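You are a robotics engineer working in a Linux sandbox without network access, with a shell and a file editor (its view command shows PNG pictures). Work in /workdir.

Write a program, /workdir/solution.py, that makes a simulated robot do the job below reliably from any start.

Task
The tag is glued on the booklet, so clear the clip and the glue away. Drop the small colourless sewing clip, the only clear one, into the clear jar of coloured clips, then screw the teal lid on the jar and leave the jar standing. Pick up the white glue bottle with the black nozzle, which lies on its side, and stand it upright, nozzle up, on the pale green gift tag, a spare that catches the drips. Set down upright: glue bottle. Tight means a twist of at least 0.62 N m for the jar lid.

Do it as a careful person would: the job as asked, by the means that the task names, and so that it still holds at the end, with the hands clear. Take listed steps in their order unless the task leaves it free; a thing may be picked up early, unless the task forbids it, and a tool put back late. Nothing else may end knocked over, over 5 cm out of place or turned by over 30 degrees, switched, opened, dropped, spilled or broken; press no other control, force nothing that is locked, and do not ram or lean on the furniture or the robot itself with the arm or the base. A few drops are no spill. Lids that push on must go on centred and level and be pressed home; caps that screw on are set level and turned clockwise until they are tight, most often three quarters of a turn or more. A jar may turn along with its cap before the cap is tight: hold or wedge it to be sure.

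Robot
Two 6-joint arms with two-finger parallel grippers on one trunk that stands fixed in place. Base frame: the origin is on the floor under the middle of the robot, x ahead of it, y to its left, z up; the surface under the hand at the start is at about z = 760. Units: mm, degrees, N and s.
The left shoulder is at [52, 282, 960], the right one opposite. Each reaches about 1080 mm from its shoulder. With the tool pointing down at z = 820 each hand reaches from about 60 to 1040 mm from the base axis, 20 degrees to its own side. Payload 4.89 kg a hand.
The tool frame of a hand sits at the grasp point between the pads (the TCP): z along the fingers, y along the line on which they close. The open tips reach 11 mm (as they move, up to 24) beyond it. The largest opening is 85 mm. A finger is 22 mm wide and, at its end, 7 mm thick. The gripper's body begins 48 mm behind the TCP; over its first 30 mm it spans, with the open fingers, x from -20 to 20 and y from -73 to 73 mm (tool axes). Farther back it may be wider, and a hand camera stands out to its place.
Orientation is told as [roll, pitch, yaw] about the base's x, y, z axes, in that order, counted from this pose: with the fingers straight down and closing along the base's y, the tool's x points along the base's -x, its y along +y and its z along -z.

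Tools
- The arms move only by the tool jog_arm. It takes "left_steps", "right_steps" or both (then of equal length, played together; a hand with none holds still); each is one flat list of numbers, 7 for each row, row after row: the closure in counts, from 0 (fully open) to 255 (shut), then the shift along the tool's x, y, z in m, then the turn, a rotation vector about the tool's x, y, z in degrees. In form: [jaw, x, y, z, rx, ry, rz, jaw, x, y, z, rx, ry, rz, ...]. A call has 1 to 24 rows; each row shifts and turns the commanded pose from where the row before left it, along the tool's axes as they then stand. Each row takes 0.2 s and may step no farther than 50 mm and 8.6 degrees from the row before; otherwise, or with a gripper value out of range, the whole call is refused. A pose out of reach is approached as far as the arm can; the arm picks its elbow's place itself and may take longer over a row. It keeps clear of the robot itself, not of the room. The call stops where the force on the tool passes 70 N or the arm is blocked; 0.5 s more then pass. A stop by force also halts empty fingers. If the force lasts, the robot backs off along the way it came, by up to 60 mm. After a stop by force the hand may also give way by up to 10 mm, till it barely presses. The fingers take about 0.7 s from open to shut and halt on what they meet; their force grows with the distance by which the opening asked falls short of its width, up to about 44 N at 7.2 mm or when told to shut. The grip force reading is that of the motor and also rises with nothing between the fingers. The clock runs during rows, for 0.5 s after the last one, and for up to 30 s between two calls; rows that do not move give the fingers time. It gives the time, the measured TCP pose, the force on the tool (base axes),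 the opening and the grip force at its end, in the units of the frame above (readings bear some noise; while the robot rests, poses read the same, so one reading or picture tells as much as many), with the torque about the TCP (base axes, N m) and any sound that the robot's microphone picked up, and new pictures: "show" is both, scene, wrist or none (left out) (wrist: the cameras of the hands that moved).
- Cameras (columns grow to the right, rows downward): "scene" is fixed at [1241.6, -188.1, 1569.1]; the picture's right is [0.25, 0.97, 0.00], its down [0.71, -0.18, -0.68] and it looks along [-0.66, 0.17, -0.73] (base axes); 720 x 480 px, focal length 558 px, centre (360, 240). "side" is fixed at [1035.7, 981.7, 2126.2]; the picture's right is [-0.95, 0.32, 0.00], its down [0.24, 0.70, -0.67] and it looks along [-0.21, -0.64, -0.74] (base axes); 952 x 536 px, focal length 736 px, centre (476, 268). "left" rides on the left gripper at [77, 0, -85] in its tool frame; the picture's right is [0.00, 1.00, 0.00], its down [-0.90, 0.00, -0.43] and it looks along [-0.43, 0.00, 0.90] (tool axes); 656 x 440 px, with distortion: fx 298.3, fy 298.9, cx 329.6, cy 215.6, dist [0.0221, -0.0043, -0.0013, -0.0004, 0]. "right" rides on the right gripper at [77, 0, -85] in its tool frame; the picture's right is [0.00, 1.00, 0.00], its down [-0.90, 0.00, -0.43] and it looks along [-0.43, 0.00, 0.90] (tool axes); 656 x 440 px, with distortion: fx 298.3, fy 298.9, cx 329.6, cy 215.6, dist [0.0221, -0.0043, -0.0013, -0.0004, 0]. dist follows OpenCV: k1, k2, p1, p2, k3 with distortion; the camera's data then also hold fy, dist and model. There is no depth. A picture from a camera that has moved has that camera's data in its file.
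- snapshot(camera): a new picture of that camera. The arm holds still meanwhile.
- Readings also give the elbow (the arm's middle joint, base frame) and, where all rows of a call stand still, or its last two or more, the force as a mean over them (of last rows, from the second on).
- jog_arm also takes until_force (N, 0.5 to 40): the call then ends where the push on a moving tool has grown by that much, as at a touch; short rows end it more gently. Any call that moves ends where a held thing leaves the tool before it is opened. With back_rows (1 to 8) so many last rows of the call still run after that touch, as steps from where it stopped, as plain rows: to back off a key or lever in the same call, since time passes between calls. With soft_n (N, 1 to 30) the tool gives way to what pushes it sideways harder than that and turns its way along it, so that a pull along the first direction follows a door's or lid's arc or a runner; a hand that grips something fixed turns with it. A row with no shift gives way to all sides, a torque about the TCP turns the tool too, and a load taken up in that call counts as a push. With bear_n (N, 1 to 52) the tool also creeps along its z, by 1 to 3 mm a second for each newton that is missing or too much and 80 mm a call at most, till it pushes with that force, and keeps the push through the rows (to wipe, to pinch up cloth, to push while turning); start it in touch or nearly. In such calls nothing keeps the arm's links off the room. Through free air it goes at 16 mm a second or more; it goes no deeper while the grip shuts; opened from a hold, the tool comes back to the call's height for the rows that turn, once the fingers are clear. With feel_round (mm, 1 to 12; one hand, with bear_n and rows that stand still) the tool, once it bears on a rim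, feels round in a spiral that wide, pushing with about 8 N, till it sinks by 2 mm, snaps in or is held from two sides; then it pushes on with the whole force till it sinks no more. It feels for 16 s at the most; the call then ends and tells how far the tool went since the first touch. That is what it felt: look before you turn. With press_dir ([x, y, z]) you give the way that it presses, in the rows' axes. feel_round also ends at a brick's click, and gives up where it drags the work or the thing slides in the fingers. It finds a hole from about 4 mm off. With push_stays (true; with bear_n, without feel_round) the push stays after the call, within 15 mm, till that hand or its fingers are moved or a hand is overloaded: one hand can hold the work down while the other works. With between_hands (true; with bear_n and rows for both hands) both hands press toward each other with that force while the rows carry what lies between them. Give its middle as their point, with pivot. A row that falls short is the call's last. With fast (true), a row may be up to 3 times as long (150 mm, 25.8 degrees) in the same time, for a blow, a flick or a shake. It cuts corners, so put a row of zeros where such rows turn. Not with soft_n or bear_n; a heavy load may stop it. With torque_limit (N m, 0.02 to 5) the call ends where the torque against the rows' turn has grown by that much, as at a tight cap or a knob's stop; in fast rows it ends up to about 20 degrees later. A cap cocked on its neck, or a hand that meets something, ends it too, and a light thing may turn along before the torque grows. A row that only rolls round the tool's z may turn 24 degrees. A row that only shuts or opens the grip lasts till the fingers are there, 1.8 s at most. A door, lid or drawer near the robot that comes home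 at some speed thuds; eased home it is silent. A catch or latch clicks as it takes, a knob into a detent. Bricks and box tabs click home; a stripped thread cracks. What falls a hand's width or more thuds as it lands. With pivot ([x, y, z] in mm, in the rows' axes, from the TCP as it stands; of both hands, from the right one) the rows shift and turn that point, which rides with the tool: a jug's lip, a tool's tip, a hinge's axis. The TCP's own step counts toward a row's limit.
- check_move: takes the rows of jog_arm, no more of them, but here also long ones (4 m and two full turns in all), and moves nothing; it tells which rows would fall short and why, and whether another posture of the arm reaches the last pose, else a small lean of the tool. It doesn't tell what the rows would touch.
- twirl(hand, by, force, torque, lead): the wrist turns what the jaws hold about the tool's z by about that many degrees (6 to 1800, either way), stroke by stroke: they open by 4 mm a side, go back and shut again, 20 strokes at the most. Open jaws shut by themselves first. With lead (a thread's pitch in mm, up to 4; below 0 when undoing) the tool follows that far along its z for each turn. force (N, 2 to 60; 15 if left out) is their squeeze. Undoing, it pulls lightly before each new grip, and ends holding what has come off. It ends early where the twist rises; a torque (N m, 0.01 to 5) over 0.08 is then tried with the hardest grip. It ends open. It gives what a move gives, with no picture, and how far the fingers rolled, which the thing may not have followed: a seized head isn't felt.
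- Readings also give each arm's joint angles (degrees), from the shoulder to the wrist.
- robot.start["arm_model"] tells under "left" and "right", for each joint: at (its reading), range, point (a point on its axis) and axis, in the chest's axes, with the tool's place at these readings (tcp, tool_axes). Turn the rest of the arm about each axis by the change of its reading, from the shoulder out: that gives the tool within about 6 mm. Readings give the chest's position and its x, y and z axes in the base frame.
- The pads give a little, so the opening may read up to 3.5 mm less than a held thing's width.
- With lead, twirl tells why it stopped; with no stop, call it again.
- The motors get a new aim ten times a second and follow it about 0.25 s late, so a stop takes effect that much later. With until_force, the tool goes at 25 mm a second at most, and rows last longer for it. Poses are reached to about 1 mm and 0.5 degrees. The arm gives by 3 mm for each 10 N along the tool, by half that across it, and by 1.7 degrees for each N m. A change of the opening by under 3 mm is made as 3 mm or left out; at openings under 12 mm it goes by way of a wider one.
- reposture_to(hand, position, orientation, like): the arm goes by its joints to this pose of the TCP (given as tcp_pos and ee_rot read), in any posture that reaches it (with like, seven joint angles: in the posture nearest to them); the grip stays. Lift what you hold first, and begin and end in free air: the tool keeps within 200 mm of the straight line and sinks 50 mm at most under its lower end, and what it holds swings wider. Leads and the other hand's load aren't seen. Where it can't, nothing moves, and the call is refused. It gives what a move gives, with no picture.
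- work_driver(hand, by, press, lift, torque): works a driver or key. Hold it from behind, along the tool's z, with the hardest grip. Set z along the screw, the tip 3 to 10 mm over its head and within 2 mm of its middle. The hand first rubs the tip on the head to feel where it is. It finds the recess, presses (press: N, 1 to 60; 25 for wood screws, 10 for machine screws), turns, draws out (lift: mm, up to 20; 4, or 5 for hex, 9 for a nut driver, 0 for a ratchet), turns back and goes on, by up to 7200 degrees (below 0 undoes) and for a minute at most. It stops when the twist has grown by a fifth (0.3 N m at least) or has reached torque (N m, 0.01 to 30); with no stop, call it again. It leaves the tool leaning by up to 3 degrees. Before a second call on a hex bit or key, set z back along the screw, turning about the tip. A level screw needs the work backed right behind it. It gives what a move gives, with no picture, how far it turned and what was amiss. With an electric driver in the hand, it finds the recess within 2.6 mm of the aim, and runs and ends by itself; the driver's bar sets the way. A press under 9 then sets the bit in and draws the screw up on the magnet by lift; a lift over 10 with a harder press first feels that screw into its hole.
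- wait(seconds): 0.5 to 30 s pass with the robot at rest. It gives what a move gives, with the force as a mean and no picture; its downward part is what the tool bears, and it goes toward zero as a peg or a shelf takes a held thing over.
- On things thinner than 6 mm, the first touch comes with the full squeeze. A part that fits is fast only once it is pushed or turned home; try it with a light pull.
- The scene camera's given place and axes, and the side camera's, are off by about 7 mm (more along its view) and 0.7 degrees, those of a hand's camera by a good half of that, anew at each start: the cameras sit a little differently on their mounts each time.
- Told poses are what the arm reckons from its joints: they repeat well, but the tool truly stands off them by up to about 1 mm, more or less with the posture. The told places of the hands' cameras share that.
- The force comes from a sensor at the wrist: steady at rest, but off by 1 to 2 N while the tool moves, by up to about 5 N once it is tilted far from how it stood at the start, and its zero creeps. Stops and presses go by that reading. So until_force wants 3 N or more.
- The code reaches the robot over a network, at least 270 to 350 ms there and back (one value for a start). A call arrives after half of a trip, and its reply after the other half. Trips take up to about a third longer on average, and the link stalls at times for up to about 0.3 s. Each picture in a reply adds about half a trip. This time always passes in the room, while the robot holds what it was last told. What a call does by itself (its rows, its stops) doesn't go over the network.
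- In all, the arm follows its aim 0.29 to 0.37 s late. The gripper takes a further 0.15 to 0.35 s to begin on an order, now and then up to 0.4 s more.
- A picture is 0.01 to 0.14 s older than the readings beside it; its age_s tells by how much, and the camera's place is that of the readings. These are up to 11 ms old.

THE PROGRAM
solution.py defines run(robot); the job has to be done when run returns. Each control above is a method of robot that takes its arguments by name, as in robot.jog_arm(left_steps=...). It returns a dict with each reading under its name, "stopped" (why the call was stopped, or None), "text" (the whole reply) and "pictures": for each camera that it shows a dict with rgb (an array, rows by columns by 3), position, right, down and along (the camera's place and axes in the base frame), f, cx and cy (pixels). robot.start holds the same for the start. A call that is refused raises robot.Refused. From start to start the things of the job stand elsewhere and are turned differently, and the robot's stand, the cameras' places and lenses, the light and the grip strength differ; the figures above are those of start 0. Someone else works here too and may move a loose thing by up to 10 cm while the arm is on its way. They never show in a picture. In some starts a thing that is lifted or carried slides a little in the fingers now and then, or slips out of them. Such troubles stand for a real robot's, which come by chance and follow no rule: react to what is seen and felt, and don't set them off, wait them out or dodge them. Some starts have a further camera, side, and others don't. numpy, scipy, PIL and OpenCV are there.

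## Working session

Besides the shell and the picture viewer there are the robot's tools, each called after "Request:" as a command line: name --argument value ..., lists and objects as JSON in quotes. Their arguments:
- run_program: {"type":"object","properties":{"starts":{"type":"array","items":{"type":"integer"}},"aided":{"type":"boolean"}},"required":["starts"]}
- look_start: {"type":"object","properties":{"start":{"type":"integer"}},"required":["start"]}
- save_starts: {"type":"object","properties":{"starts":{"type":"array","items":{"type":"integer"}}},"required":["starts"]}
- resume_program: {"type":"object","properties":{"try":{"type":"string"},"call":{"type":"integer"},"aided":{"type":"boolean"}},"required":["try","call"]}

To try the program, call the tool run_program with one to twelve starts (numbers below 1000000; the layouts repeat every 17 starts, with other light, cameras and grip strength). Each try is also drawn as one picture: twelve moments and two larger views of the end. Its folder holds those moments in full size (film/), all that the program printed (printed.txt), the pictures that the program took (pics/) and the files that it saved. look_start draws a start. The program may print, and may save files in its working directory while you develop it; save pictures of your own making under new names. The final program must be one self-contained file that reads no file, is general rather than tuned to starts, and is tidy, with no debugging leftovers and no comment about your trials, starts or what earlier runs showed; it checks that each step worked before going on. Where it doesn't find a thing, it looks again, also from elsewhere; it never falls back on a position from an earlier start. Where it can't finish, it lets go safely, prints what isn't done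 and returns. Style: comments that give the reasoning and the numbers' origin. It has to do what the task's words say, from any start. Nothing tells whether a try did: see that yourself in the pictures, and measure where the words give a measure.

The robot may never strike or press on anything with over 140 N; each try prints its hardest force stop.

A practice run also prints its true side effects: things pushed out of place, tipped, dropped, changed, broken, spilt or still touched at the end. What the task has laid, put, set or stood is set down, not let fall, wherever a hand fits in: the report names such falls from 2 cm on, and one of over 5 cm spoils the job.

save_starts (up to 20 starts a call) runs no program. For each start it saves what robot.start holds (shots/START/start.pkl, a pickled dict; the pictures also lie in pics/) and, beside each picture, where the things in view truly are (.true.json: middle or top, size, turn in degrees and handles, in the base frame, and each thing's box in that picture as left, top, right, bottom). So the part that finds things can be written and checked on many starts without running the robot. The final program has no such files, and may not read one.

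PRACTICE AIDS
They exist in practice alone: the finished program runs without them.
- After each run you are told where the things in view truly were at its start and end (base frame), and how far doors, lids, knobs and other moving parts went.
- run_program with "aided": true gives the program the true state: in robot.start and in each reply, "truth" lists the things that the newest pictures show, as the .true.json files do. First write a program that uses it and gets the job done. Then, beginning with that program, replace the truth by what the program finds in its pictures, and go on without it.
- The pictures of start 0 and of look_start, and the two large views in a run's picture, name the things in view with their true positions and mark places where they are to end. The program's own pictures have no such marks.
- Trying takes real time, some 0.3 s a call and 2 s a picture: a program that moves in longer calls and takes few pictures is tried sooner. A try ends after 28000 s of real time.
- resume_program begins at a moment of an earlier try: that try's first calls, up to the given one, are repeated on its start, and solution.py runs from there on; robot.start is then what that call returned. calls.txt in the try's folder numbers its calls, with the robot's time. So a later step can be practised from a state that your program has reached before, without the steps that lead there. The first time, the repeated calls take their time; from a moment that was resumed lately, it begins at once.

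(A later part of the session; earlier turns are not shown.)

```bash
cd /workdir && sed -n 901,1320p solution.py
```

```text
        self.taken_at = self.pos, self.rot

    def put_back(self):
        """Sets what is held down where it last rested or, if the way there is barred, straight below."""
        pos, rot = self.taken_at
        with contextlib.suppress(Trouble):
            self.travel(pos + 25 * UP, rot, max(self.pos[2], SAFE - 20), step=20.0)
        if self.holds():
            self.feel(at(self.pos, pos[2] - 20))


def hand_points(opening):
    """Points on the hand in the tool frame: the fingertips, and all the rest.

    The fingers and the palm are as the task gives them; the camera's housing, the box opposite it and the
    wrist were measured in the scene camera's pictures.
    """
    half, tip = opening / 2, tip_reach(opening)
    tips = [(x, side * y, z) for side in (-1, 1) for x in (-11, 0, 11)
            for y, z in ((half, tip), (half + 7, tip), (half + 11, tip - 20))]
    rest = [(x, side * y, z) for side in (-1, 1) for x in (-20, 20)
            for y, z in ((half + 24, tip - 42), (58 + half / 3, -48), (73, -75), (30, -48), (0, -48))]
    rest += itertools.product((63, 83, 103), (-20, 0, 20), (-118, -98, -78))
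    rest += [(x, y, z) for x, z in ((-44, -72), (-51, -112)) for y in (-16, 16)]
    rest += [(*(40 * heading(angle))[:2], z) for angle in range(0, 360, 45) for z in (-100, -140, -190, -240)]
    return np.array(tips, float), np.array(rest, float)


def in_the_open(place):
    """Whether a hand can come down here. Racks stand along the desk's far side, and a lamp over its far corner."""
    return place[0] < 830 or (place[0] < 1020 and abs(place[1]) < 300)


def gap_to(points, foot, axis, length, radius):
    """The least distance from the points to a cylinder."""
    along = (points - foot) @ axis
    beside = np.linalg.norm(points - foot - along[:, None] * axis, axis=1) - radius
    beyond = np.maximum(along - length, -along)
    return float(np.hypot(np.maximum(beside, 0), np.maximum(beyond, 0)).min())


def between(start, end, count):
    """Evenly spaced poses that lead from one pose to another."""
    spin = rotation_between(start[1], end[1])
    return [(start[0] + (end[0] - start[0]) * k / count, start[1] @ turn(spin, k / count)) for k in range(1, count + 1)]


def raised(pose, by):
    return pose[0] + by * UP, pose[1]


def drawn_back(pose, by):
    return pose[0] - by * pose[1][:, 2], pose[1]


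# ---------------------------------------------------------------------------------------------
# The job

ATTEMPTS = 9                # for each step; a thing may be moved or slip more than once
RIM = DESK + JAR_HEIGHT

# The fingers' turn against the clip, their shift along it, and their opening: across its middle or, where a neighbour
# is in the way, closely across either end, or from end to end.
CLIP_GRIPS = [(0, 0, CLIP_WIDTH + 12), (0, 9, CLIP_WIDTH + 6), (0, -9, CLIP_WIDTH + 6), (90, 0, CLIP_LENGTH + 8)]
CLIP_MISFIT = 2.4           # in close views the clear clip's is about 1, or 2 where it touches the mat's print
WEDGE_MISFIT = 2.0          # stricter, since a wedge is the commoner shape
LID_OPENING = 66.0
LID_WIDTHS = 2 * LID_RADIUS - 4, 2 * LID_RADIUS + 2     # as the opening may read, with the pads' give
LID_BELOW_TCP = 24.0        # the fingertips then end 3 mm above the lid's lower edge, clear of the jar's shoulder
NECK_DEPTH = 7.0            # a centred lid slips this far over the neck before the threads meet
HOOK_TIP = 9.0              # the tipped lid's low side then reaches half way down the neck
SEARCH_STEPS, SEARCH_TURN = 14, 2.5     # it drops within some 3 degrees of the right turn
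THREAD_PITCH = 3.8
TWIST_ENOUGH = 0.62 + 0.08  # what the task asks, and what the wrist's reading may be off by
TWIST_WANTED = 0.85         # well over that, and under the 1.1 at which the fingers slip round the lid
TWIST_PER_DEGREE = 0.07     # once the lid is home; it is mostly the two arms that give
HANDOVER = np.array([640.0, 0.0, DESK + 250])           # where the hands can face each other over the desk
STROKE = 84.0               # farther round, the knuckles would meet the holding hand's camera
HOLD_HEIGHT, HOLD_DIP, HOLD_SHORT = 29.0, 17.0, 8.0     # the holding hand stays under the turning hand's fingers
HOLD_STAND_OFF = 55.0       # its fingertips are then 20 mm short of the glass

BOTTLE_OPENING = 62.0
BOTTLE_SET_BACK = 12.0      # TCP short of the bottle's axis, so that the fingertips stay off what it lies on
BOTTLE_STAND_OFF = 70.0     # the hand comes in and leaves along its fingers by this much
STAND_LEAN = 35.0           # the hand then dips as much when the bottle is upright, and its wrist clears the desk
STAND_GRIP = 68.0           # above the bottle's weight, and high enough for the camera under the hand


class Job:
    def __init__(self, robot):
        readings = dict(robot.start)
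        self.left, self.right = self.hands = [Hand(robot, readings, side) for side in ("left", "right")]
        self.out = set(self.hands)          # the hands that are not parked
        self.clips = []                     # (misfit, place, azimuth) of what may be the clear clip
        self.clip_grips = list(CLIP_GRIPS)
        self.jar = self.lid = self.tag = None       # middles of their undersides, as last seen
        self.bottle = None                  # middle of its base, and the nozzle's direction
        self.bottle_missed_at = None        # where a close look last failed to show it
        self.over = SAFE                    # the TCP's height for crossing the desk
        self.first_views = []               # of the desk before the clip was taken
        self.clip_taken = self.clip_left_over_jar = False
        self.lid_taken = False
        self.turned = 0.0                   # how far the lid has been screwed on

    @property
    def lid_on_jar(self):
        return self.lid is not None and self.lid[2] > DESK + JAR_HEIGHT / 2

    # ---- looking, and keeping clear

    def use(self, *hands):
        """Parks the hands that are not named."""
        for hand in self.hands:
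            if hand in self.out and hand not in hands:
                hand.park(self.over)
        self.out = set(hands)

    def note(self, view):
        """Keeps the places of all that a view shows, and returns their names."""
        found = {"bottle": find_bottle(view)}
        if found["bottle"] is not None:
            hide_bottle(view, *found["bottle"])
        found["tag"] = find_tag(view)
        if not self.lid_on_jar:
            found.update(lid=find_lid(view), jar=find_jar(view, self.jar))
        names = {name for name in found if found[name] is not None}
        for name in names:
            setattr(self, name, found[name])
        return names

    def survey(self):
        """Looks over the whole desk with both hands; returns the names of the things seen."""
        sightings, names = [], set()
        for hand in sorted(self.hands, key=lambda hand: hand not in self.out):
            self.use(hand)
            for view in hand.survey(self.over):
                names |= self.note(view)
                sightings += self.clips_in(view, WORK_MIDDLE, WORK_HALF, WORST_MISFIT)
                if not self.clip_taken:
                    self.first_views.append(view)
        self.clips = likeliest_clips(sightings)
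        return names

    def locate(self, name, hand):
        """Finds a thing afresh: from above where it was, then from other sides, then all over the desk."""
        last = getattr(self, name)
        if last is not None:
            point = body_middle(*last) if name == "bottle" else last
            self.use(hand)
            # From 340 mm the view spans the 100 mm that the thing may have been moved.
            for yaws in ((0, 45, -45), (90, 45, 0), (-90, -45, 0)):
                if hand.viewpoint(point, 340, yaws) and name in self.note(hand.look_at(point, 340, self.over, yaws)):
                    return
        if name not in self.survey():
            raise Trouble(f"the {name} is nowhere to be seen")

    def room(self, poses, opening, ignore=(), load=None, floor=DESK + 12):
        """The least gap that the hand, and its load (points in the tool frame), leave to the jar, the lid and the
        bottle in these poses; zero if the hand's body comes lower than the floor given."""
        solids = []
        if self.jar is not None and "jar" not in ignore:
            solids.append((self.jar, UP, JAR_HEIGHT + 5, JAR_RADIUS))
        if self.lid is not None and "lid" not in ignore and not self.lid_on_jar:
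            solids.append((self.lid, UP, LID_HEIGHT, LID_RADIUS))
        if self.bottle is not None and "bottle" not in ignore:
            solids += [(*self.bottle, CAP_PROFILE[-1][0], BOTTLE_RADIUS), (*self.bottle, BOTTLE_LENGTH, 3.0)]
        tips, rest = hand_points(opening)
        if any((pos + rest @ rot.T)[:, 2].min() < floor for pos, rot in poses):
            return 0.0
        local = np.vstack([tips, rest] + ([] if load is None else [load]))
        points = np.vstack([pos + local @ rot.T for pos, rot in poses])
        return min((gap_to(points, *solid) for solid in solids), default=np.inf)

    def let_go(self):
        """Sets down what is held and draws both hands clear; the jar's holder last."""
        for hand in sorted(self.out, key=lambda hand: hand.rot[2, 2]):
            if hand.holds() and np.linalg.norm(hand.pos - hand.taken_at[0]) > 8:
                hand.put_back()
            hand.release(min(hand.opening + 16, WIDE_OPEN) if hand.holds() else hand.opening)
            with contextlib.suppress(Trouble):
                if hand.pos[2] < SAFE - 10:
                    hand.back_off(60)
            with contextlib.suppress(Trouble):
                hand.park(self.over)
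        self.out = set()

    # ---- the clip

    def clips_in(self, view, middle, half, misfit=CLIP_MISFIT):
        """What a view shows that may be the clear clip, but for what is in the jar or a part of the bottle."""
        clips = find_clips(view, middle, half, CLIP_FLAT)
        if self.clip_taken:
            # If it has fallen it may lie on its side. Much else on the desk has that shape, but was there before.
            clips = distinct(clips + [clip for clip in find_clips(view, middle, half, CLIP_ON_SIDE)
                                      if clip[0] < WEDGE_MISFIT and is_new(clip[1], self.first_views)])
        clips = [clip for clip in clips if clip[0] < misfit and in_the_open(clip[1])]
        if self.jar is not None:
            clips = [clip for clip in clips if apart(clip[1], self.jar) > JAR_RADIUS + 3]
        if self.bottle is not None:
            bottle = silhouette(view, lathed(BODY_PROFILE, *self.bottle))
            clips = [clip for clip in clips if outside(bottle, view.pixels([clip[1]])) > 0]
        return clips

    def clip_grasp(self, place, direction):
        """The plainest grasp within reach: hand, pose, opening, the clip's place in the tool frame, and kind; or None.

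        Far out on the mat the hand has to lean: best along the clip, where a corner of each pad still gets down
        to it. It may also stand askew, since the closing pads turn so light a thing square.
        """
        leans = sorted(itertools.product((0, -15, 15, -30, 30), (0, -12, 12, -24, 24, -36, 36), (0, -7, 7)),
                       key=lambda lean: abs(lean[0]) / 15 + abs(lean[1]) / 18 + abs(lean[2]) / 5)
        hands = sorted(self.hands, key=lambda hand: apart(hand.points[0], place) - 60 * (hand in self.out))
        direction = (direction + 90) % 180 - 90
        for grip, (skew, pitch, roll), hand, flip in itertools.product(self.clip_grips, leans, hands, (0, 180)):
            swivel, shift, opening = grip
            rot = pointing_down(direction + swivel + skew + flip) @ turn((0, 1, 0), pitch) @ turn((1, 0, 0), roll)
            opening += CLIP_LENGTH * abs(np.sin(np.radians(skew)))
            corner = -np.sign(rot[2, 0]) * min(10.0, abs(pitch) / 2)
            held = np.array([corner + shift * heading(direction) @ rot[:, 0], 0.0, tip_reach(CLIP_WIDTH)])
            pose = at(place, MAT) - rot @ held, rot
            pose = raised(pose, MAT - (pose[0] + hand_points(opening)[0] @ rot.T)[:, 2].min())
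            if self.room([pose], opening, floor=DESK + 30) > 2 and hand.reaches(raised(pose, 60), raised(pose, -5)):
                return hand, pose, opening, held, grip
        return None

    def come_to_clip(self):
        """Brings a hand over the clip, and returns its grasp once a close look from there confirms it; or None."""
        surveyed = False
        for _ in range(16):
            if not self.clips and not surveyed:
                self.survey()
                surveyed = True
            if not self.clips:
                break
            _, place, direction = self.clips[0]
            self.clips = [clip for clip in self.clips if apart(clip[1], place) > 15]
            grasp = self.clip_grasp(place, direction)
            if grasp is None:
                continue
            hand, pose = grasp[:2]
            self.use(hand)
            hand.set_opening(60)        # wide, so that the camera sees between the fingers
            hover = raised(pose, 55)
            hand.travel(*hover, self.over if apart(hand.pos, hover[0]) > 20 else hover[0][2])
            close = self.clips_in(hand.look(), place, 130)
            if close and apart(close[0][1], place) < 4 and abs((close[0][2] - direction + 90) % 180 - 90) < 12:
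                self.clips.insert(0, close[0])      # for another attempt
                return hand, (pose[0] + at(close[0][1] - place, 0), pose[1]), *grasp[2:]
            if not close:
                # Not there, or no longer: a wider view shows whether it has been moved.
                close = [clip for clip in self.clips_in(hand.look_at(place, 300, self.over), place, 160)
                         if apart(clip[1], place) > 15]
            self.clips = close[:2] + self.clips
        return None

    def drop_clip(self):
        if self.jar is None:
            self.locate("jar", self.left)
        grasp = self.come_to_clip()
        if grasp is None:
            if self.clip_left_over_jar:
                return          # it left the fingers over the jar, and it is nowhere on the desk
            raise Trouble("the clear clip is nowhere to be seen within reach")
        hand, pose, opening, held, grip = grasp
        hand.set_opening(opening)
        hand.move(*raised(pose, 35), step=12.0)
        if not hand.feel(*raised(pose, -6)) or hand.pos[2] > pose[0][2] + 3.5:
            self.clip_grips.sort(key=grip.__eq__)       # the other kinds come first from now on
            raise Trouble("the fingertips did not come down beside the clip")
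        hand.move(hand.pos + UP)        # just off the mat, so that the fingers can close
        hand.grasp("clip", CLIP_WIDTH - 5, CLIP_LENGTH + 4)
        self.clip_taken = True
        try:
            hand.rise(SAFE - 25)
            self.bring_to_mouth(hand, held)
            hand.release(hand.opening + 8)
        finally:
            self.clip_left_over_jar = not hand.holds() and apart(hand.pos, self.jar) < 2 * JAR_RADIUS
        hand.rise(SAFE)
        hand.set_opening(WIDE_OPEN)

        # The clip can hardly be seen among the others, but it would be on the desk had it missed.
        self.clips = self.clips_in(hand.look_at(self.jar, 260, self.over), self.jar, 130)
        if self.clips:
            raise Trouble("the clip seems to lie beside the jar")

    def bring_to_mouth(self, hand, held):
        """The opening fingers would jam in the 40 mm mouth, so they stay just above it. A clip that was taken by
        the pads' corner hangs up to 8 mm lower than they do."""
        rot = pointing_down(self.come_to_jar(hand, held))
        mouth = at(self.jar, RIM + 3.0 + 0.8 * abs(held[0])) - rot @ held
        hand.move(mouth + 14 * UP, rot, step=12.0)
        if hand.feel(mouth):
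            hand.move(hand.pos + 2 * UP)
        place, strength = jar_near(hand.look(), self.jar, 6)
        if strength < 0.01 or apart(place, self.jar) > 4 or not hand.holds():
            raise Trouble("the clip is not over the jar's mouth")

    def come_to_jar(self, hand, held):
        """Carries a load to above the open jar, till a look from there confirms the jar's place; returns the yaw."""
        for _ in range(5):
            yaws = sorted(range(-90, 91, 30), key=abs)
            poses = [(at(self.jar, SAFE - 15) - pointing_down(yaw) @ at(held, 0), pointing_down(yaw)) for yaw in yaws]
            choice = next((k for k, pose in enumerate(poses) if hand.reaches(pose, raised(pose, -40))), None)
            if choice is None:
                raise Trouble(f"the jar is out of the {hand.side} hand's reach")
            hand.travel(*poses[choice], SAFE - 15, step=25.0)
            found = find_jar(hand.look(), self.jar)
            if found is None:
                found = find_jar(hand.look_at(self.jar, 340, SAFE), self.jar)
                if found is None:
                    raise Trouble("the jar is no longer in sight")
            elif apart(found, self.jar) < 6:
                self.jar = found
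                return yaws[choice]
            self.jar = found
        raise Trouble("the jar's place could not be confirmed")

    # ---- the lid

    def plan_screwing(self):
        """Which hand holds the jar and from where, and which turns the lid from which yaw.

        The holder comes in low from its own side. The turning hand keeps its camera on the far side of the jar
        from it, and its knuckles 45 degrees or more round from the holder's camera.
        """
        plans = []
        for holder, bearing in itertools.product(self.hands, range(90, 141, 5)):
            turner = self.left if holder is self.right else self.right
            bearing *= -holder.outward
            hold = self.holding_pose(bearing)
            way = [(hold[0] - back * heading(bearing), hold[1]) for back in (HOLD_STAND_OFF, HOLD_STAND_OFF / 2, 0)]
            gap = self.room(way, WIDE_OPEN, ["jar", "lid"], floor=DESK + 6)
            top = at(self.jar, RIM + LID_BELOW_TCP)
            first = bearing - 180 + STROKE / 2
            strokes = [(top + rise * UP, pointing_down(first - by)) for rise, by in ((45, 0), (-10, 0), (-10, STROKE))]
            if gap > 1 and holder.reaches(raised(way[0], 110), *way) and turner.reaches(*strokes):
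                # Best is a holder with room to both sides and its wrist well above the desk.
                wrist = holder.forward(holder.solve(*hold))[2][3, 2] - DESK
                merit = 2 * min(gap, 20) + min(wrist, 160) - abs(abs(bearing) - 110) / 5 + 5 * (holder is self.right)
                plans.append((merit, holder, bearing, turner, first))
        if not plans:
            raise Trouble("the hands cannot both get at the jar")
        return max(plans, key=lambda plan: plan[0])[1:]

    def holding_pose(self, bearing):
        rot = tool_axes(heading(bearing) - np.tan(np.radians(HOLD_DIP)) * UP, UP)
        return at(self.jar, DESK + HOLD_HEIGHT) - HOLD_SHORT * heading(bearing), rot

    def hold_jar(self, holder, bearing):
        """Takes the jar from the side, checking its place on the way in, since a touch would only push it."""
        holder.set_opening(WIDE_OPEN)
        pos, rot = self.holding_pose(bearing)
        holder.travel(pos - HOLD_STAND_OFF * heading(bearing) + 80 * UP, rot, self.over)
        for height in (80, 0):
            pos, rot = self.holding_pose(bearing)
            if holder.feel(pos - HOLD_STAND_OFF * heading(bearing) + height * UP, rot, force=8.0, step=12.0):
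                raise Trouble("the holding hand met something on its way to the jar")
            self.jar_in(holder.look(), 8)
        holder.move(*self.holding_pose(bearing), step=12.0)
        holder.grasp("jar", 2 * JAR_RADIUS - 5, 2 * JAR_RADIUS + 2)

    def lid_grasp(self, hand, yaw):
        """A grasp on the lid on the desk, as near to this yaw as the things beside it allow, or None."""
        grip = self.lid + LID_BELOW_TCP * UP
        poses = ((grip, pointing_down(yaw + by)) for by in sorted(range(-180, 180, 15), key=abs))
        return next((pose for pose in poses if self.room([pose], LID_OPENING, ["lid"]) > 5
                     and hand.reaches(raised(pose, 45), pose)), None)

    def come_to_lid(self, hand, yaw):
        """Brings the hand over the lid on the desk, till a look confirms the lid's place."""
        confirmed = False
        for _ in range(4):
            pose = self.lid_grasp(hand, yaw)
            if pose is None:
                raise Trouble(f"the {hand.side} hand cannot get at the lid")
            hand.set_opening(WIDE_OPEN)
            hand.travel(*raised(pose, 40), self.over if apart(hand.pos, pose[0]) > 15 else pose[0][2] + 40)
            close = find_lid(hand.look())
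            if close is None and confirmed:
                return      # glare spoils the close look, but the wide one has just shown it here
            found = find_lid(hand.look_at(self.lid, 340, self.over)) if close is None else close
            if found is None:
                raise Trouble("the lid is no longer in sight")
            self.lid, confirmed = found, apart(found, self.lid) < 5
            if close is not None and confirmed:
                return
        raise Trouble("the lid's place could not be confirmed")

    def pick_lid(self, hand, yaw):
        if not self.lid_on_jar:
            self.come_to_lid(hand, yaw)
        grip = self.lid + LID_BELOW_TCP * UP
        hand.set_opening(LID_OPENING)
        hand.move(grip + 16 * UP, step=12.0)
        if hand.feel(grip) and hand.pos[2] > grip[2] + 3:
            raise Trouble("the fingertips did not come down beside the lid")
        hand.grasp("lid", *LID_WIDTHS)
        self.lid_taken = True
        if self.lid_on_jar and self.lid_is_caught(hand):
            raise Trouble("the lid is stuck on the jar")
        hand.rise(SAFE - 20)

    def lid_is_caught(self, hand):
        """Lifts the lid off the neck, but not where it would pull the jar up with it."""
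        return hand.feel(hand.pos + 12 * UP, force=12.0)

    def lid_in_hand(self, hand, view):
        """The held lid's foot and axis in the tool frame."""
        found = find_lid_near(view, hand.pos + LID_BELOW_TCP * hand.rot[:, 2], -hand.rot[:, 2])
        if found is None:
            raise Trouble("the lid does not show between the fingers")
        foot, axis = hand.rot.T @ (found[0] - hand.pos), hand.rot.T @ found[1]
        # Slid up by more than 8 mm, it would leave the fingertips to land on the jar's shoulder.
        if abs(foot[0]) > 8 or not LID_BELOW_TCP - 8 < foot[2] < LID_BELOW_TCP + 7 or abs(axis[0]) > 0.2:
            raise Trouble("the lid has slid too far in the fingers")
        return at((foot[0], 0.0), foot[2]), axis

    def lid_is_upturned(self, hand):
        """Feels whether the lid on the desk lies open side up: the shut fingers then meet nothing half way down."""
```

```bash
cd /workdir && sed -n 1321,1690p solution.py
```

```text
        self.use(hand)
        self.come_to_lid(hand, 0)
        hand.set_opening(0)
        hand.move(self.lid + (tip_reach(0) + LID_HEIGHT + 10) * UP, step=12.0)
        touched = hand.feel(self.lid + (tip_reach(0) + LID_HEIGHT / 2) * UP)
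        hand.rise(SAFE)
        return not touched

    def hand_over(self, giver, taker, rest):
        """Passes the held lid to the other hand, palm to palm, which turns it over; rest is where it is to go."""
        # A level tool across the body would put both wrists straight, so the common axis slopes and points ahead.
        along = unit(heading(-70 * giver.outward) - np.tan(np.radians(25)) * UP)
        giver.travel(HANDOVER, tool_axes(along, -UP), self.over, step=25.0)
        foot, _ = self.lid_in_hand(giver, giver.look())
        # The two pairs of fingers stand crosswise. The second reaches 7 mm past the lid, since tilted arms sag.
        grasp = giver.pos + giver.rot @ foot + 2 * along, tool_axes(-along, giver.outward * giver.rot[:, 1])
        self.use(giver, taker)
        taker.set_opening(LID_OPENING)
        taker.travel(*drawn_back(grasp, 110), self.over)
        taker.move(*drawn_back(grasp, 30), step=15.0)
        if taker.feel(*grasp, force=6.0, step=5.0):
            raise Trouble("the hands met before the lid was between the fingers")
        taker.grasp("lid", *LID_WIDTHS)
        taker.taken_at = rest
        giver.release(LID_OPENING)
        giver.back_off(110)
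        self.use(taker)

    def ready_lid(self, bearing, turner):
        """A lid that has fallen or been moved may lie open side up, or where the hand that holds the jar would be
        in the way. It is then laid right side up on the turning hand's side of the jar."""
        hand, other = sorted(self.hands, key=lambda hand: (self.lid_grasp(hand, 0) is None, hand is not turner))
        upturned = self.lid_taken and self.lid_is_upturned(hand)
        if not upturned and hand is turner and (self.lid - self.jar) @ heading(bearing) > 70:
            return
        self.use(hand)
        best = self.jar + 130 * heading(bearing)
        clearance = bare_desk(hand.look_at(best, 420, self.over))
        spots = np.array([best + along * heading(bearing) + aside * heading(bearing + 90)
                          for along in range(-40, 81, 20) for aside in range(-160, 161, 20)])
        # The open fingers need 45 mm round the lid's middle.
        order = np.argsort(np.linalg.norm(spots - best, axis=1) + 20 * np.maximum(50 - clearance(spots), 0))
        poses = ((spots[k] + LID_BELOW_TCP * UP, pointing_down()) for k in order)
        rest = next((pose for pose in poses if self.room([pose], LID_OPENING, ["lid"]) > 10
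                     and all(arm.reaches(raised(pose, 45), pose) for arm in self.hands)), None)
        if rest is None:
            raise Trouble("there is no room for the lid beside the jar")
        self.pick_lid(hand, 0)
        if upturned:
            self.hand_over(hand, other, rest)
            hand = other
        hand.travel(*raised(rest, 40), self.over, step=25.0)
        hand.set_down(*rest, 8.0)
        hand.release(LID_OPENING)
        self.lid = at(rest[0], DESK)

    def seat_lid(self, hand, yaw):
        """Sets the held lid on the jar's neck, and lets go of it there."""
        rim = at(self.jar, RIM)
        for aside in (0.0, 1.5, -1.5, 0.0):         # hooking it on makes up for some 1.5 mm to either side
            hand.travel(rim + (LID_BELOW_TCP + 22) * UP, pointing_down(yaw), SAFE - 23, step=25.0)
            foot, axis = self.lid_in_hand(hand, hand.look())
            level = pointing_down(yaw) @ turn((0, 1, 0), np.degrees(np.arcsin(axis[0])))
            if self.hook_lid(hand, rim + aside * level[:, 1], level, foot) or self.lid_is_caught(hand):
                hand.release(LID_OPENING)
                self.lid = rim - NECK_DEPTH * UP
                return
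        raise Trouble("the lid does not find the jar's neck")

    def hook_lid(self, hand, rim, level, foot):
        """Works the lid over the neck; tells whether it went down.

        It has under 1 mm of play and drops only at certain turns, 30 degrees apart. So it is tipped, its low side is
        drawn against the neck, which centres it, and it is turned backwards under a light push till it drops.
        """
        def press(rows):
            if hand.jog(rows + [[0] * 6], bear_n=12, pivot=[float(v) for v in foot]) or not hand.holds():
                raise Trouble("the hand was stopped while it set the lid on")
            return top - (hand.pos + hand.rot @ foot)[2], abs(hand.read("wrist_torque")[2] - idle)

        tipped = level @ turn((0, 1, 0), -HOOK_TIP)     # low on the camera's side, so the wrist leans off the holder
        on_rim = rim + 3 * level[:, 0] - tipped @ foot
        hand.move(on_rim + 9 * UP, tipped, step=10.0)
        idle = hand.read("wrist_torque")[2]
        hand.feel(on_rim - 8 * UP, tipped, step=2.0)
        top = max((hand.pos + hand.rot @ foot)[2], RIM - 2)
        # 2 mm past the middle, which draws it against the neck with about 5 N; then back to a third of the tip.
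        sunk, twist = press([[-1, 0, 0, 0, 0, 0]] * 5 + [[0] * 6] * 2 + [[0, 0, 0, 0, HOOK_TIP * 2 / 9, 0]] * 3)
        for _ in range(SEARCH_STEPS):
            if sunk > NECK_DEPTH / 2 or twist > 0.25:
                break
            sunk, twist = press([[0, 0, 0, 0, 0, -SEARCH_TURN]])
        unwedge = SEARCH_TURN if twist > 0.25 else 0.0
        sunk, _ = press([[0.4, 0, 0, 0, HOOK_TIP / 9, unwedge / 3]] * 3 + [[0] * 6] * 2)
        return sunk > NECK_DEPTH - 2

    def lid_sits_level(self, hand, yaw):
        """Looks from just above whether the lid on the jar is level and down on the neck."""
        hand.set_opening(LID_OPENING)
        hand.travel(self.lid + (LID_BELOW_TCP + 20) * UP, pointing_down(yaw), SAFE - 32, step=15.0)
        found = find_lid_near(hand.look(), self.lid, UP)
        if found is None:
            raise Trouble("the lid does not show on the jar")
        seat = at(self.jar, RIM - NECK_DEPTH - THREAD_PITCH * self.turned / 360)
        level = self.turned > 0 or found[1][2] > np.cos(np.radians(5)) and np.linalg.norm(found[0] - seat) < 4.5
        self.lid = seat if level else found[0]
        return level

    def screw_lid(self, hand, first):
        """Turns the lid clockwise, stroke by stroke, till the wrist feels that it is tight; False if it jams."""
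        while self.turned < 900:
            hand.move(self.lid + LID_BELOW_TCP * UP, pointing_down(first), step=5.0)
            stroke, twist = self.turn_lid(hand)
            jammed = self.turned == 0 and twist > TWIST_ENOUGH      # a true thread takes most of a turn
            if not jammed:
                hand.release(LID_OPENING)
                self.turned += stroke
                self.lid[2] = RIM - NECK_DEPTH - THREAD_PITCH * min(self.turned / 360, 1.0)
                if twist > TWIST_ENOUGH:
                    return True
            # Back by the same rows: the load leaves the arm off its commanded pose till it next moves.
            hand.jog([[0, 0, 0, 0, 0, -stroke / 6]] * 6)
            if jammed:
                hand.release(LID_OPENING)
                return False
        raise Trouble("the lid does not get tight")

    def turn_lid(self, hand):
        """Grips the lid and turns it by one stroke at most; returns the turn and the greatest twist."""
        idle = hand.read("wrist_torque")[2]
        hand.grasp("lid", *LID_WIDTHS)
        stroke, twist = 0.0, 0.0
        while stroke < STROKE - 1 and twist < TWIST_WANTED - 0.04:
            # The twist is read at rest after each short turn, so that it cannot overshoot by much. The first turn
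            # is the shortest, since the last stroke may have left the lid nearly tight.
            longest = STROKE - stroke + 1 if stroke else 6.0
            step = float(np.clip((TWIST_WANTED - twist) / TWIST_PER_DEGREE, 2.0, longest))
            if hand.jog([[0, 0, THREAD_PITCH * step / 360, 0, 0, step]]) or not hand.holds():
                raise Trouble("the hand was stopped while it turned the lid")
            stroke += step
            before, twist = twist, max(twist, hand.read("wrist_torque")[2] - idle)
            if TWIST_ENOUGH < twist < before + 0.01:
                break       # a weaker grip slips round the lid here, but past what is needed
        return stroke, twist

    def jar_in(self, view, reach):
        """Renews the jar's place from a close view: by its rings, or by the lid where that hides too much of them."""
        place, strength = jar_near(view, self.jar, reach)
        if strength < 0.01:
            place = find_lid(view, self.lid[2]) if self.lid_on_jar else None
        if place is None or apart(place, self.jar) > reach:
            raise Trouble("the jar is no longer where it was")
        self.jar = at(place, DESK)

    def locate_jar_and_lid(self):
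        """If this step was broken off, the lid may be on the jar; its size in the picture tells how high it lies."""
        hand = min(self.hands, key=lambda hand: apart(hand.points[0], self.jar) - 200 * (hand in self.out))
        self.use(hand)
        view = hand.look_at(self.jar, 340, self.over)
        on_top = find_lid(view, RIM - NECK_DEPTH)
        if on_top is not None and apart(on_top, self.jar) < 130:
            self.lid, self.jar = on_top, jar_near(view, at(on_top, DESK), 16)[0]
            return
        if self.lid_on_jar:
            self.lid, self.turned = at(self.lid, DESK), 0.0
        for name in {"jar", "lid"} - self.note(view):
            self.locate(name, hand)

    def close_jar(self):
        self.locate_jar_and_lid()
        holder, bearing, turner, first = self.plan_screwing()
        if not self.lid_on_jar:
            self.ready_lid(bearing, turner)
        self.use(holder)
        self.hold_jar(holder, bearing)
        self.use(holder, turner)
        # The arms' readings disagree by a mm or two, so the turning hand looks for itself.
        self.jar_in(turner.look_at(self.jar + 54 * UP, 150, self.over, [first - STROKE / 2]), 6)
        for _ in range(4):
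            if self.lid_on_jar and self.lid_sits_level(turner, first) and self.screw_lid(turner, first):
                break
            self.pick_lid(turner, first - STROKE / 2)
            self.seat_lid(turner, first - STROKE / 2)
        else:
            raise Trouble("the lid does not take the thread")
        turner.move(at(turner.pos, SAFE + 40), pointing_down(first - STROKE / 2))
        self.use(holder)
        holder.release(WIDE_OPEN)
        holder.move(holder.pos - HOLD_STAND_OFF * heading(bearing), step=15.0)
        self.jar_in(holder.look(), 6)       # the closed jar still stands in its place

    # ---- the bottle

    def bottle_grasp(self, base, axis, side, along=STAND_GRIP, lean=STAND_LEAN):
        """A grasp from one side of the bottle. A positive lean has the wrist towards the nozzle and the camera
        towards the base."""
        z = turn(np.cross(side, axis), lean) @ -side
        return base + along * axis - BOTTLE_SET_BACK * z, tool_axes(z, side)

    def fits(self, pose, gap):
        """Whether the open hand can come to this pose on the bottle, and leave it, with that much room."""
        return self.room([pose, drawn_back(pose, BOTTLE_STAND_OFF)], BOTTLE_OPENING, ["bottle"]) > gap

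    def carry(self, hand, start, end, base, axis):
        """Poses that lead the bottle low from one pose of the hand to above another, or None if there are none."""
        load = (lathed(BODY_PROFILE, base, axis) - start[0]) @ start[1]
        for lift in (25, 50, 95) if upright(axis) else (50, 70, 95, 130):
            height = max(start[0][2] + lift, end[0][2] + 25)
            lifted, above = (at(start[0], height), start[1]), (at(end[0], height), end[1])
            way = [lifted] + between(lifted, above, 10)
            if (min((pos + load @ rot.T)[:, 2].min() for pos, rot in way) > DESK + 18
                    and self.room(way, 2 * BOTTLE_RADIUS, ["bottle"], load) > 15):
                poses = drawn_back(start, BOTTLE_STAND_OFF), start, *way, end, drawn_back(end, BOTTLE_STAND_OFF)
                return way if hand.reaches(*poses) else None
        return None

    def plan_standing(self, hand, base, axis):
        """The hand, grasp and way that bring the bottle upright over the tag, or None."""
        # The camera ends 30 mm over the desk, so the hand comes from the near side, off the cluttered mat.
        sides = [-heading(yaw) for yaw in sorted(range(-105, 106, 15), key=abs)]
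        ends = [self.bottle_grasp(self.tag, UP, side) for side in sides]
        for side in sides if upright(axis) else [UP]:
            grasp = self.bottle_grasp(base, axis, side)
            if hand.solve(*grasp) is None or not self.fits(grasp, 8):
                continue
            turns = [np.linalg.norm(rotation_between(grasp[1], end[1])) for end in ends]
            for end in (ends[k] for k in np.argsort(turns) if turns[k] < 125):
                way = self.carry(hand, grasp, end, base, axis) if self.fits(end, 12) else None
                if way is not None:
                    return hand, grasp, way
        return None

    def plan_relay(self, base, axis, clearance):
        """The hand, grasp, way and end pose that lay the bottle on bare desk, whence it can be stood; or None."""
        # Best over its weight; nearer an end where the arm is too short for that, or the jar is in the way.
        grasps = [self.bottle_grasp(base, axis, UP, along, lean)
                  for along in (55, 35, 80, 20) for lean in (-35, -25, -42, -15, 15, 25, 35, -50)]
        spots = [(np.array([x, y, LYING_LEVEL - 2]), by) for x in range(560, 801, 30) for y in range(-420, 301, 30)
                 for by in range(-90, 91, 30)]
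        spots.sort(key=lambda spot: apart(spot[0], base) + apart(spot[0], self.tag) / 2 + 1.5 * abs(spot[1]))
        for next_hand, hand in itertools.product((self.right, self.left), repeat=2):
            usable = [grasp for grasp in grasps
                      if hand.reaches(drawn_back(grasp, BOTTLE_STAND_OFF), grasp) and self.fits(grasp, 4)]
            for grasp, (middle, by) in itertools.product(usable[:2], spots):
                swung = turn(UP, by)
                new_axis = swung @ axis
                new_base = middle - 70 * new_axis
                end = new_base + swung @ (grasp[0] - base), swung @ grasp[1]
                # The open fingers need 42 mm to either side of the axis.
                if (clearance(new_base + np.arange(0, BOTTLE_LENGTH, 12)[:, None] * new_axis).min() > 48
                        and self.fits(end, 15)):
                    way = self.carry(hand, grasp, end, base, axis)
                    if way is not None and self.plan_standing(next_hand, new_base, new_axis) is not None:
                        return hand, grasp, way, end
        return None

    def locate_bottle(self):
        """Looks till the bottle is in the middle of the picture, where it shows surely which end is the nozzle."""
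        for _ in range(3):
            last = self.bottle
            self.locate("bottle", self.right)
            if last is not None and apart(body_middle(*last), body_middle(*self.bottle)) < 30:
                return

    def confirm_bottle(self, view):
        """A close look for the bottle. Against something pale its edges may not show; so where it was missed before,
        and has been found again from above since, it is taken to be there."""
        base, axis = self.bottle
        if upright(axis):
            found = find_upright_bottle(view, base, axis)
            there = found is not None and apart(found[0], base) < 10 and found[1][2] > np.cos(np.radians(8))
        else:
            there = lies_at(view, base, axis)
        if not there and (self.bottle_missed_at is None or apart(self.bottle_missed_at, base) > 5):
            self.bottle_missed_at = base
            raise Trouble("the bottle is not where it should be")

    def pick_bottle(self, hand, grasp):
        """Takes the bottle; returns its base and axis in the tool frame."""
        base, axis = self.bottle
        self.use(hand)
        hand.set_opening(WIDE_OPEN)
        hand.travel(*drawn_back(grasp, BOTTLE_STAND_OFF), self.over)
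        self.confirm_bottle(hand.look())
        hand.set_opening(BOTTLE_OPENING)
        hand.move(*drawn_back(grasp, 50), step=15.0)
        if hand.feel(*grasp, force=5.0, step=5.0) and np.linalg.norm(hand.pos - grasp[0]) > 4:
            raise Trouble("the fingers met something beside the bottle")
        self.confirm_bottle(hand.look())
        hand.grasp("bottle", 2 * BOTTLE_RADIUS - 5, 2 * BOTTLE_RADIUS + 3)
        self.bottle_missed_at = None
        return hand.rot.T @ (base - hand.pos), hand.rot.T @ axis

    def relay_bottle(self, hand, grasp, way, end):
        base, axis = self.pick_bottle(hand, grasp)
        hand.follow(way, 20.0)
        hand.set_down(*end, 12.0)
        self.bottle = hand.pos + hand.rot @ base, hand.rot @ axis
        hand.release(BOTTLE_OPENING)
        hand.back_off(BOTTLE_STAND_OFF)

    def raise_bottle(self, hand, grasp, way):
        """Stands the bottle on the tag; tells whether a look afterwards shows it there."""
        base, axis = self.pick_bottle(hand, grasp)
        hand.follow(way, 15.0)
        view = hand.look()
        found = find_upright_bottle(view, hand.pos + hand.rot @ base, hand.rot @ axis) if hand.holds() else None
        if found is None:
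            raise Trouble("the bottle does not show between the fingers")
        hide_bottle(view, *found)
        tag = find_tag(view)
        # The hand makes up for what the bottle has tipped between the pads, as far as its camera clears the desk.
        base, across = hand.rot.T @ (found[0] - hand.pos), hand.rot[:, 1]
        rot = turn(across, np.degrees(np.arcsin(np.cross(found[1], UP) @ across))) @ hand.rot
        for place in (tag, self.tag):
            pose = None if place is None else (place - rot @ base, rot)
            if pose and self.room([pose], BOTTLE_OPENING, ["bottle"]) > 8 and hand.reaches(raised(pose, 25), pose):
                break
        else:
            raise Trouble("the bottle has tipped too far in the fingers")
        hand.set_down(*pose, 20.0)
        self.bottle = at(place, DESK), UP
        hand.release(BOTTLE_OPENING)
        hand.back_off(BOTTLE_STAND_OFF)
        view = hand.look()
        self.confirm_bottle(view)
        return on_tag(view, self.bottle[0])

    def stand_bottle(self):
        self.over = DESK + BOTTLE_LENGTH + 70       # from now on the bottle may be standing
        for _ in range(5):
            # A tag beside the bottle comes into the bottle's view too, unless the bottle hides it.
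            if self.tag is None or self.bottle is None or apart(self.tag, body_middle(*self.bottle)) > 150:
                self.locate("tag", self.right)
            self.locate_bottle()
            base, axis = self.bottle
            if upright(axis) and on_tag(self.right.look_at(base, 340, self.over), base):
                return
            plan = self.plan_standing(self.right, base, axis) or self.plan_standing(self.left, base, axis)
            if plan is not None:
                if self.raise_bottle(*plan):
                    return
                continue
            if not upright(axis):
                self.use(self.right)
                clearance = bare_desk(self.right.look_at(np.array([680.0, -150.0, DESK]), 420, self.over))
                plan = self.plan_relay(base, axis, clearance)
            if plan is None:
                raise Trouble("there is no way to bring the bottle to the tag")
            self.relay_bottle(*plan)
        raise Trouble("the bottle does not come to stand on the tag")


def run(robot):
    job = Job(robot)
    steps = [(job.survey, "look the desk over"), (job.drop_clip, "drop the clear clip into the jar"),
             (job.close_jar, "screw the lid on the jar"), (job.stand_bottle, "stand the glue bottle on the green tag")]
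    for number, (step, words) in enumerate(steps):
        for _ in range(ATTEMPTS):
            try:
                step()
                break
            except (Trouble, ValueError, cv2.error) as trouble:     # the last two: a picture that gave no fit
                print(f"An attempt to {words} was broken off: {trouble}.")
                job.let_go()
        else:
            print("Not done: " + "; ".join(words for _, words in steps[number:]) + ".")
            return
    job.let_go()
    print("Done.")
```

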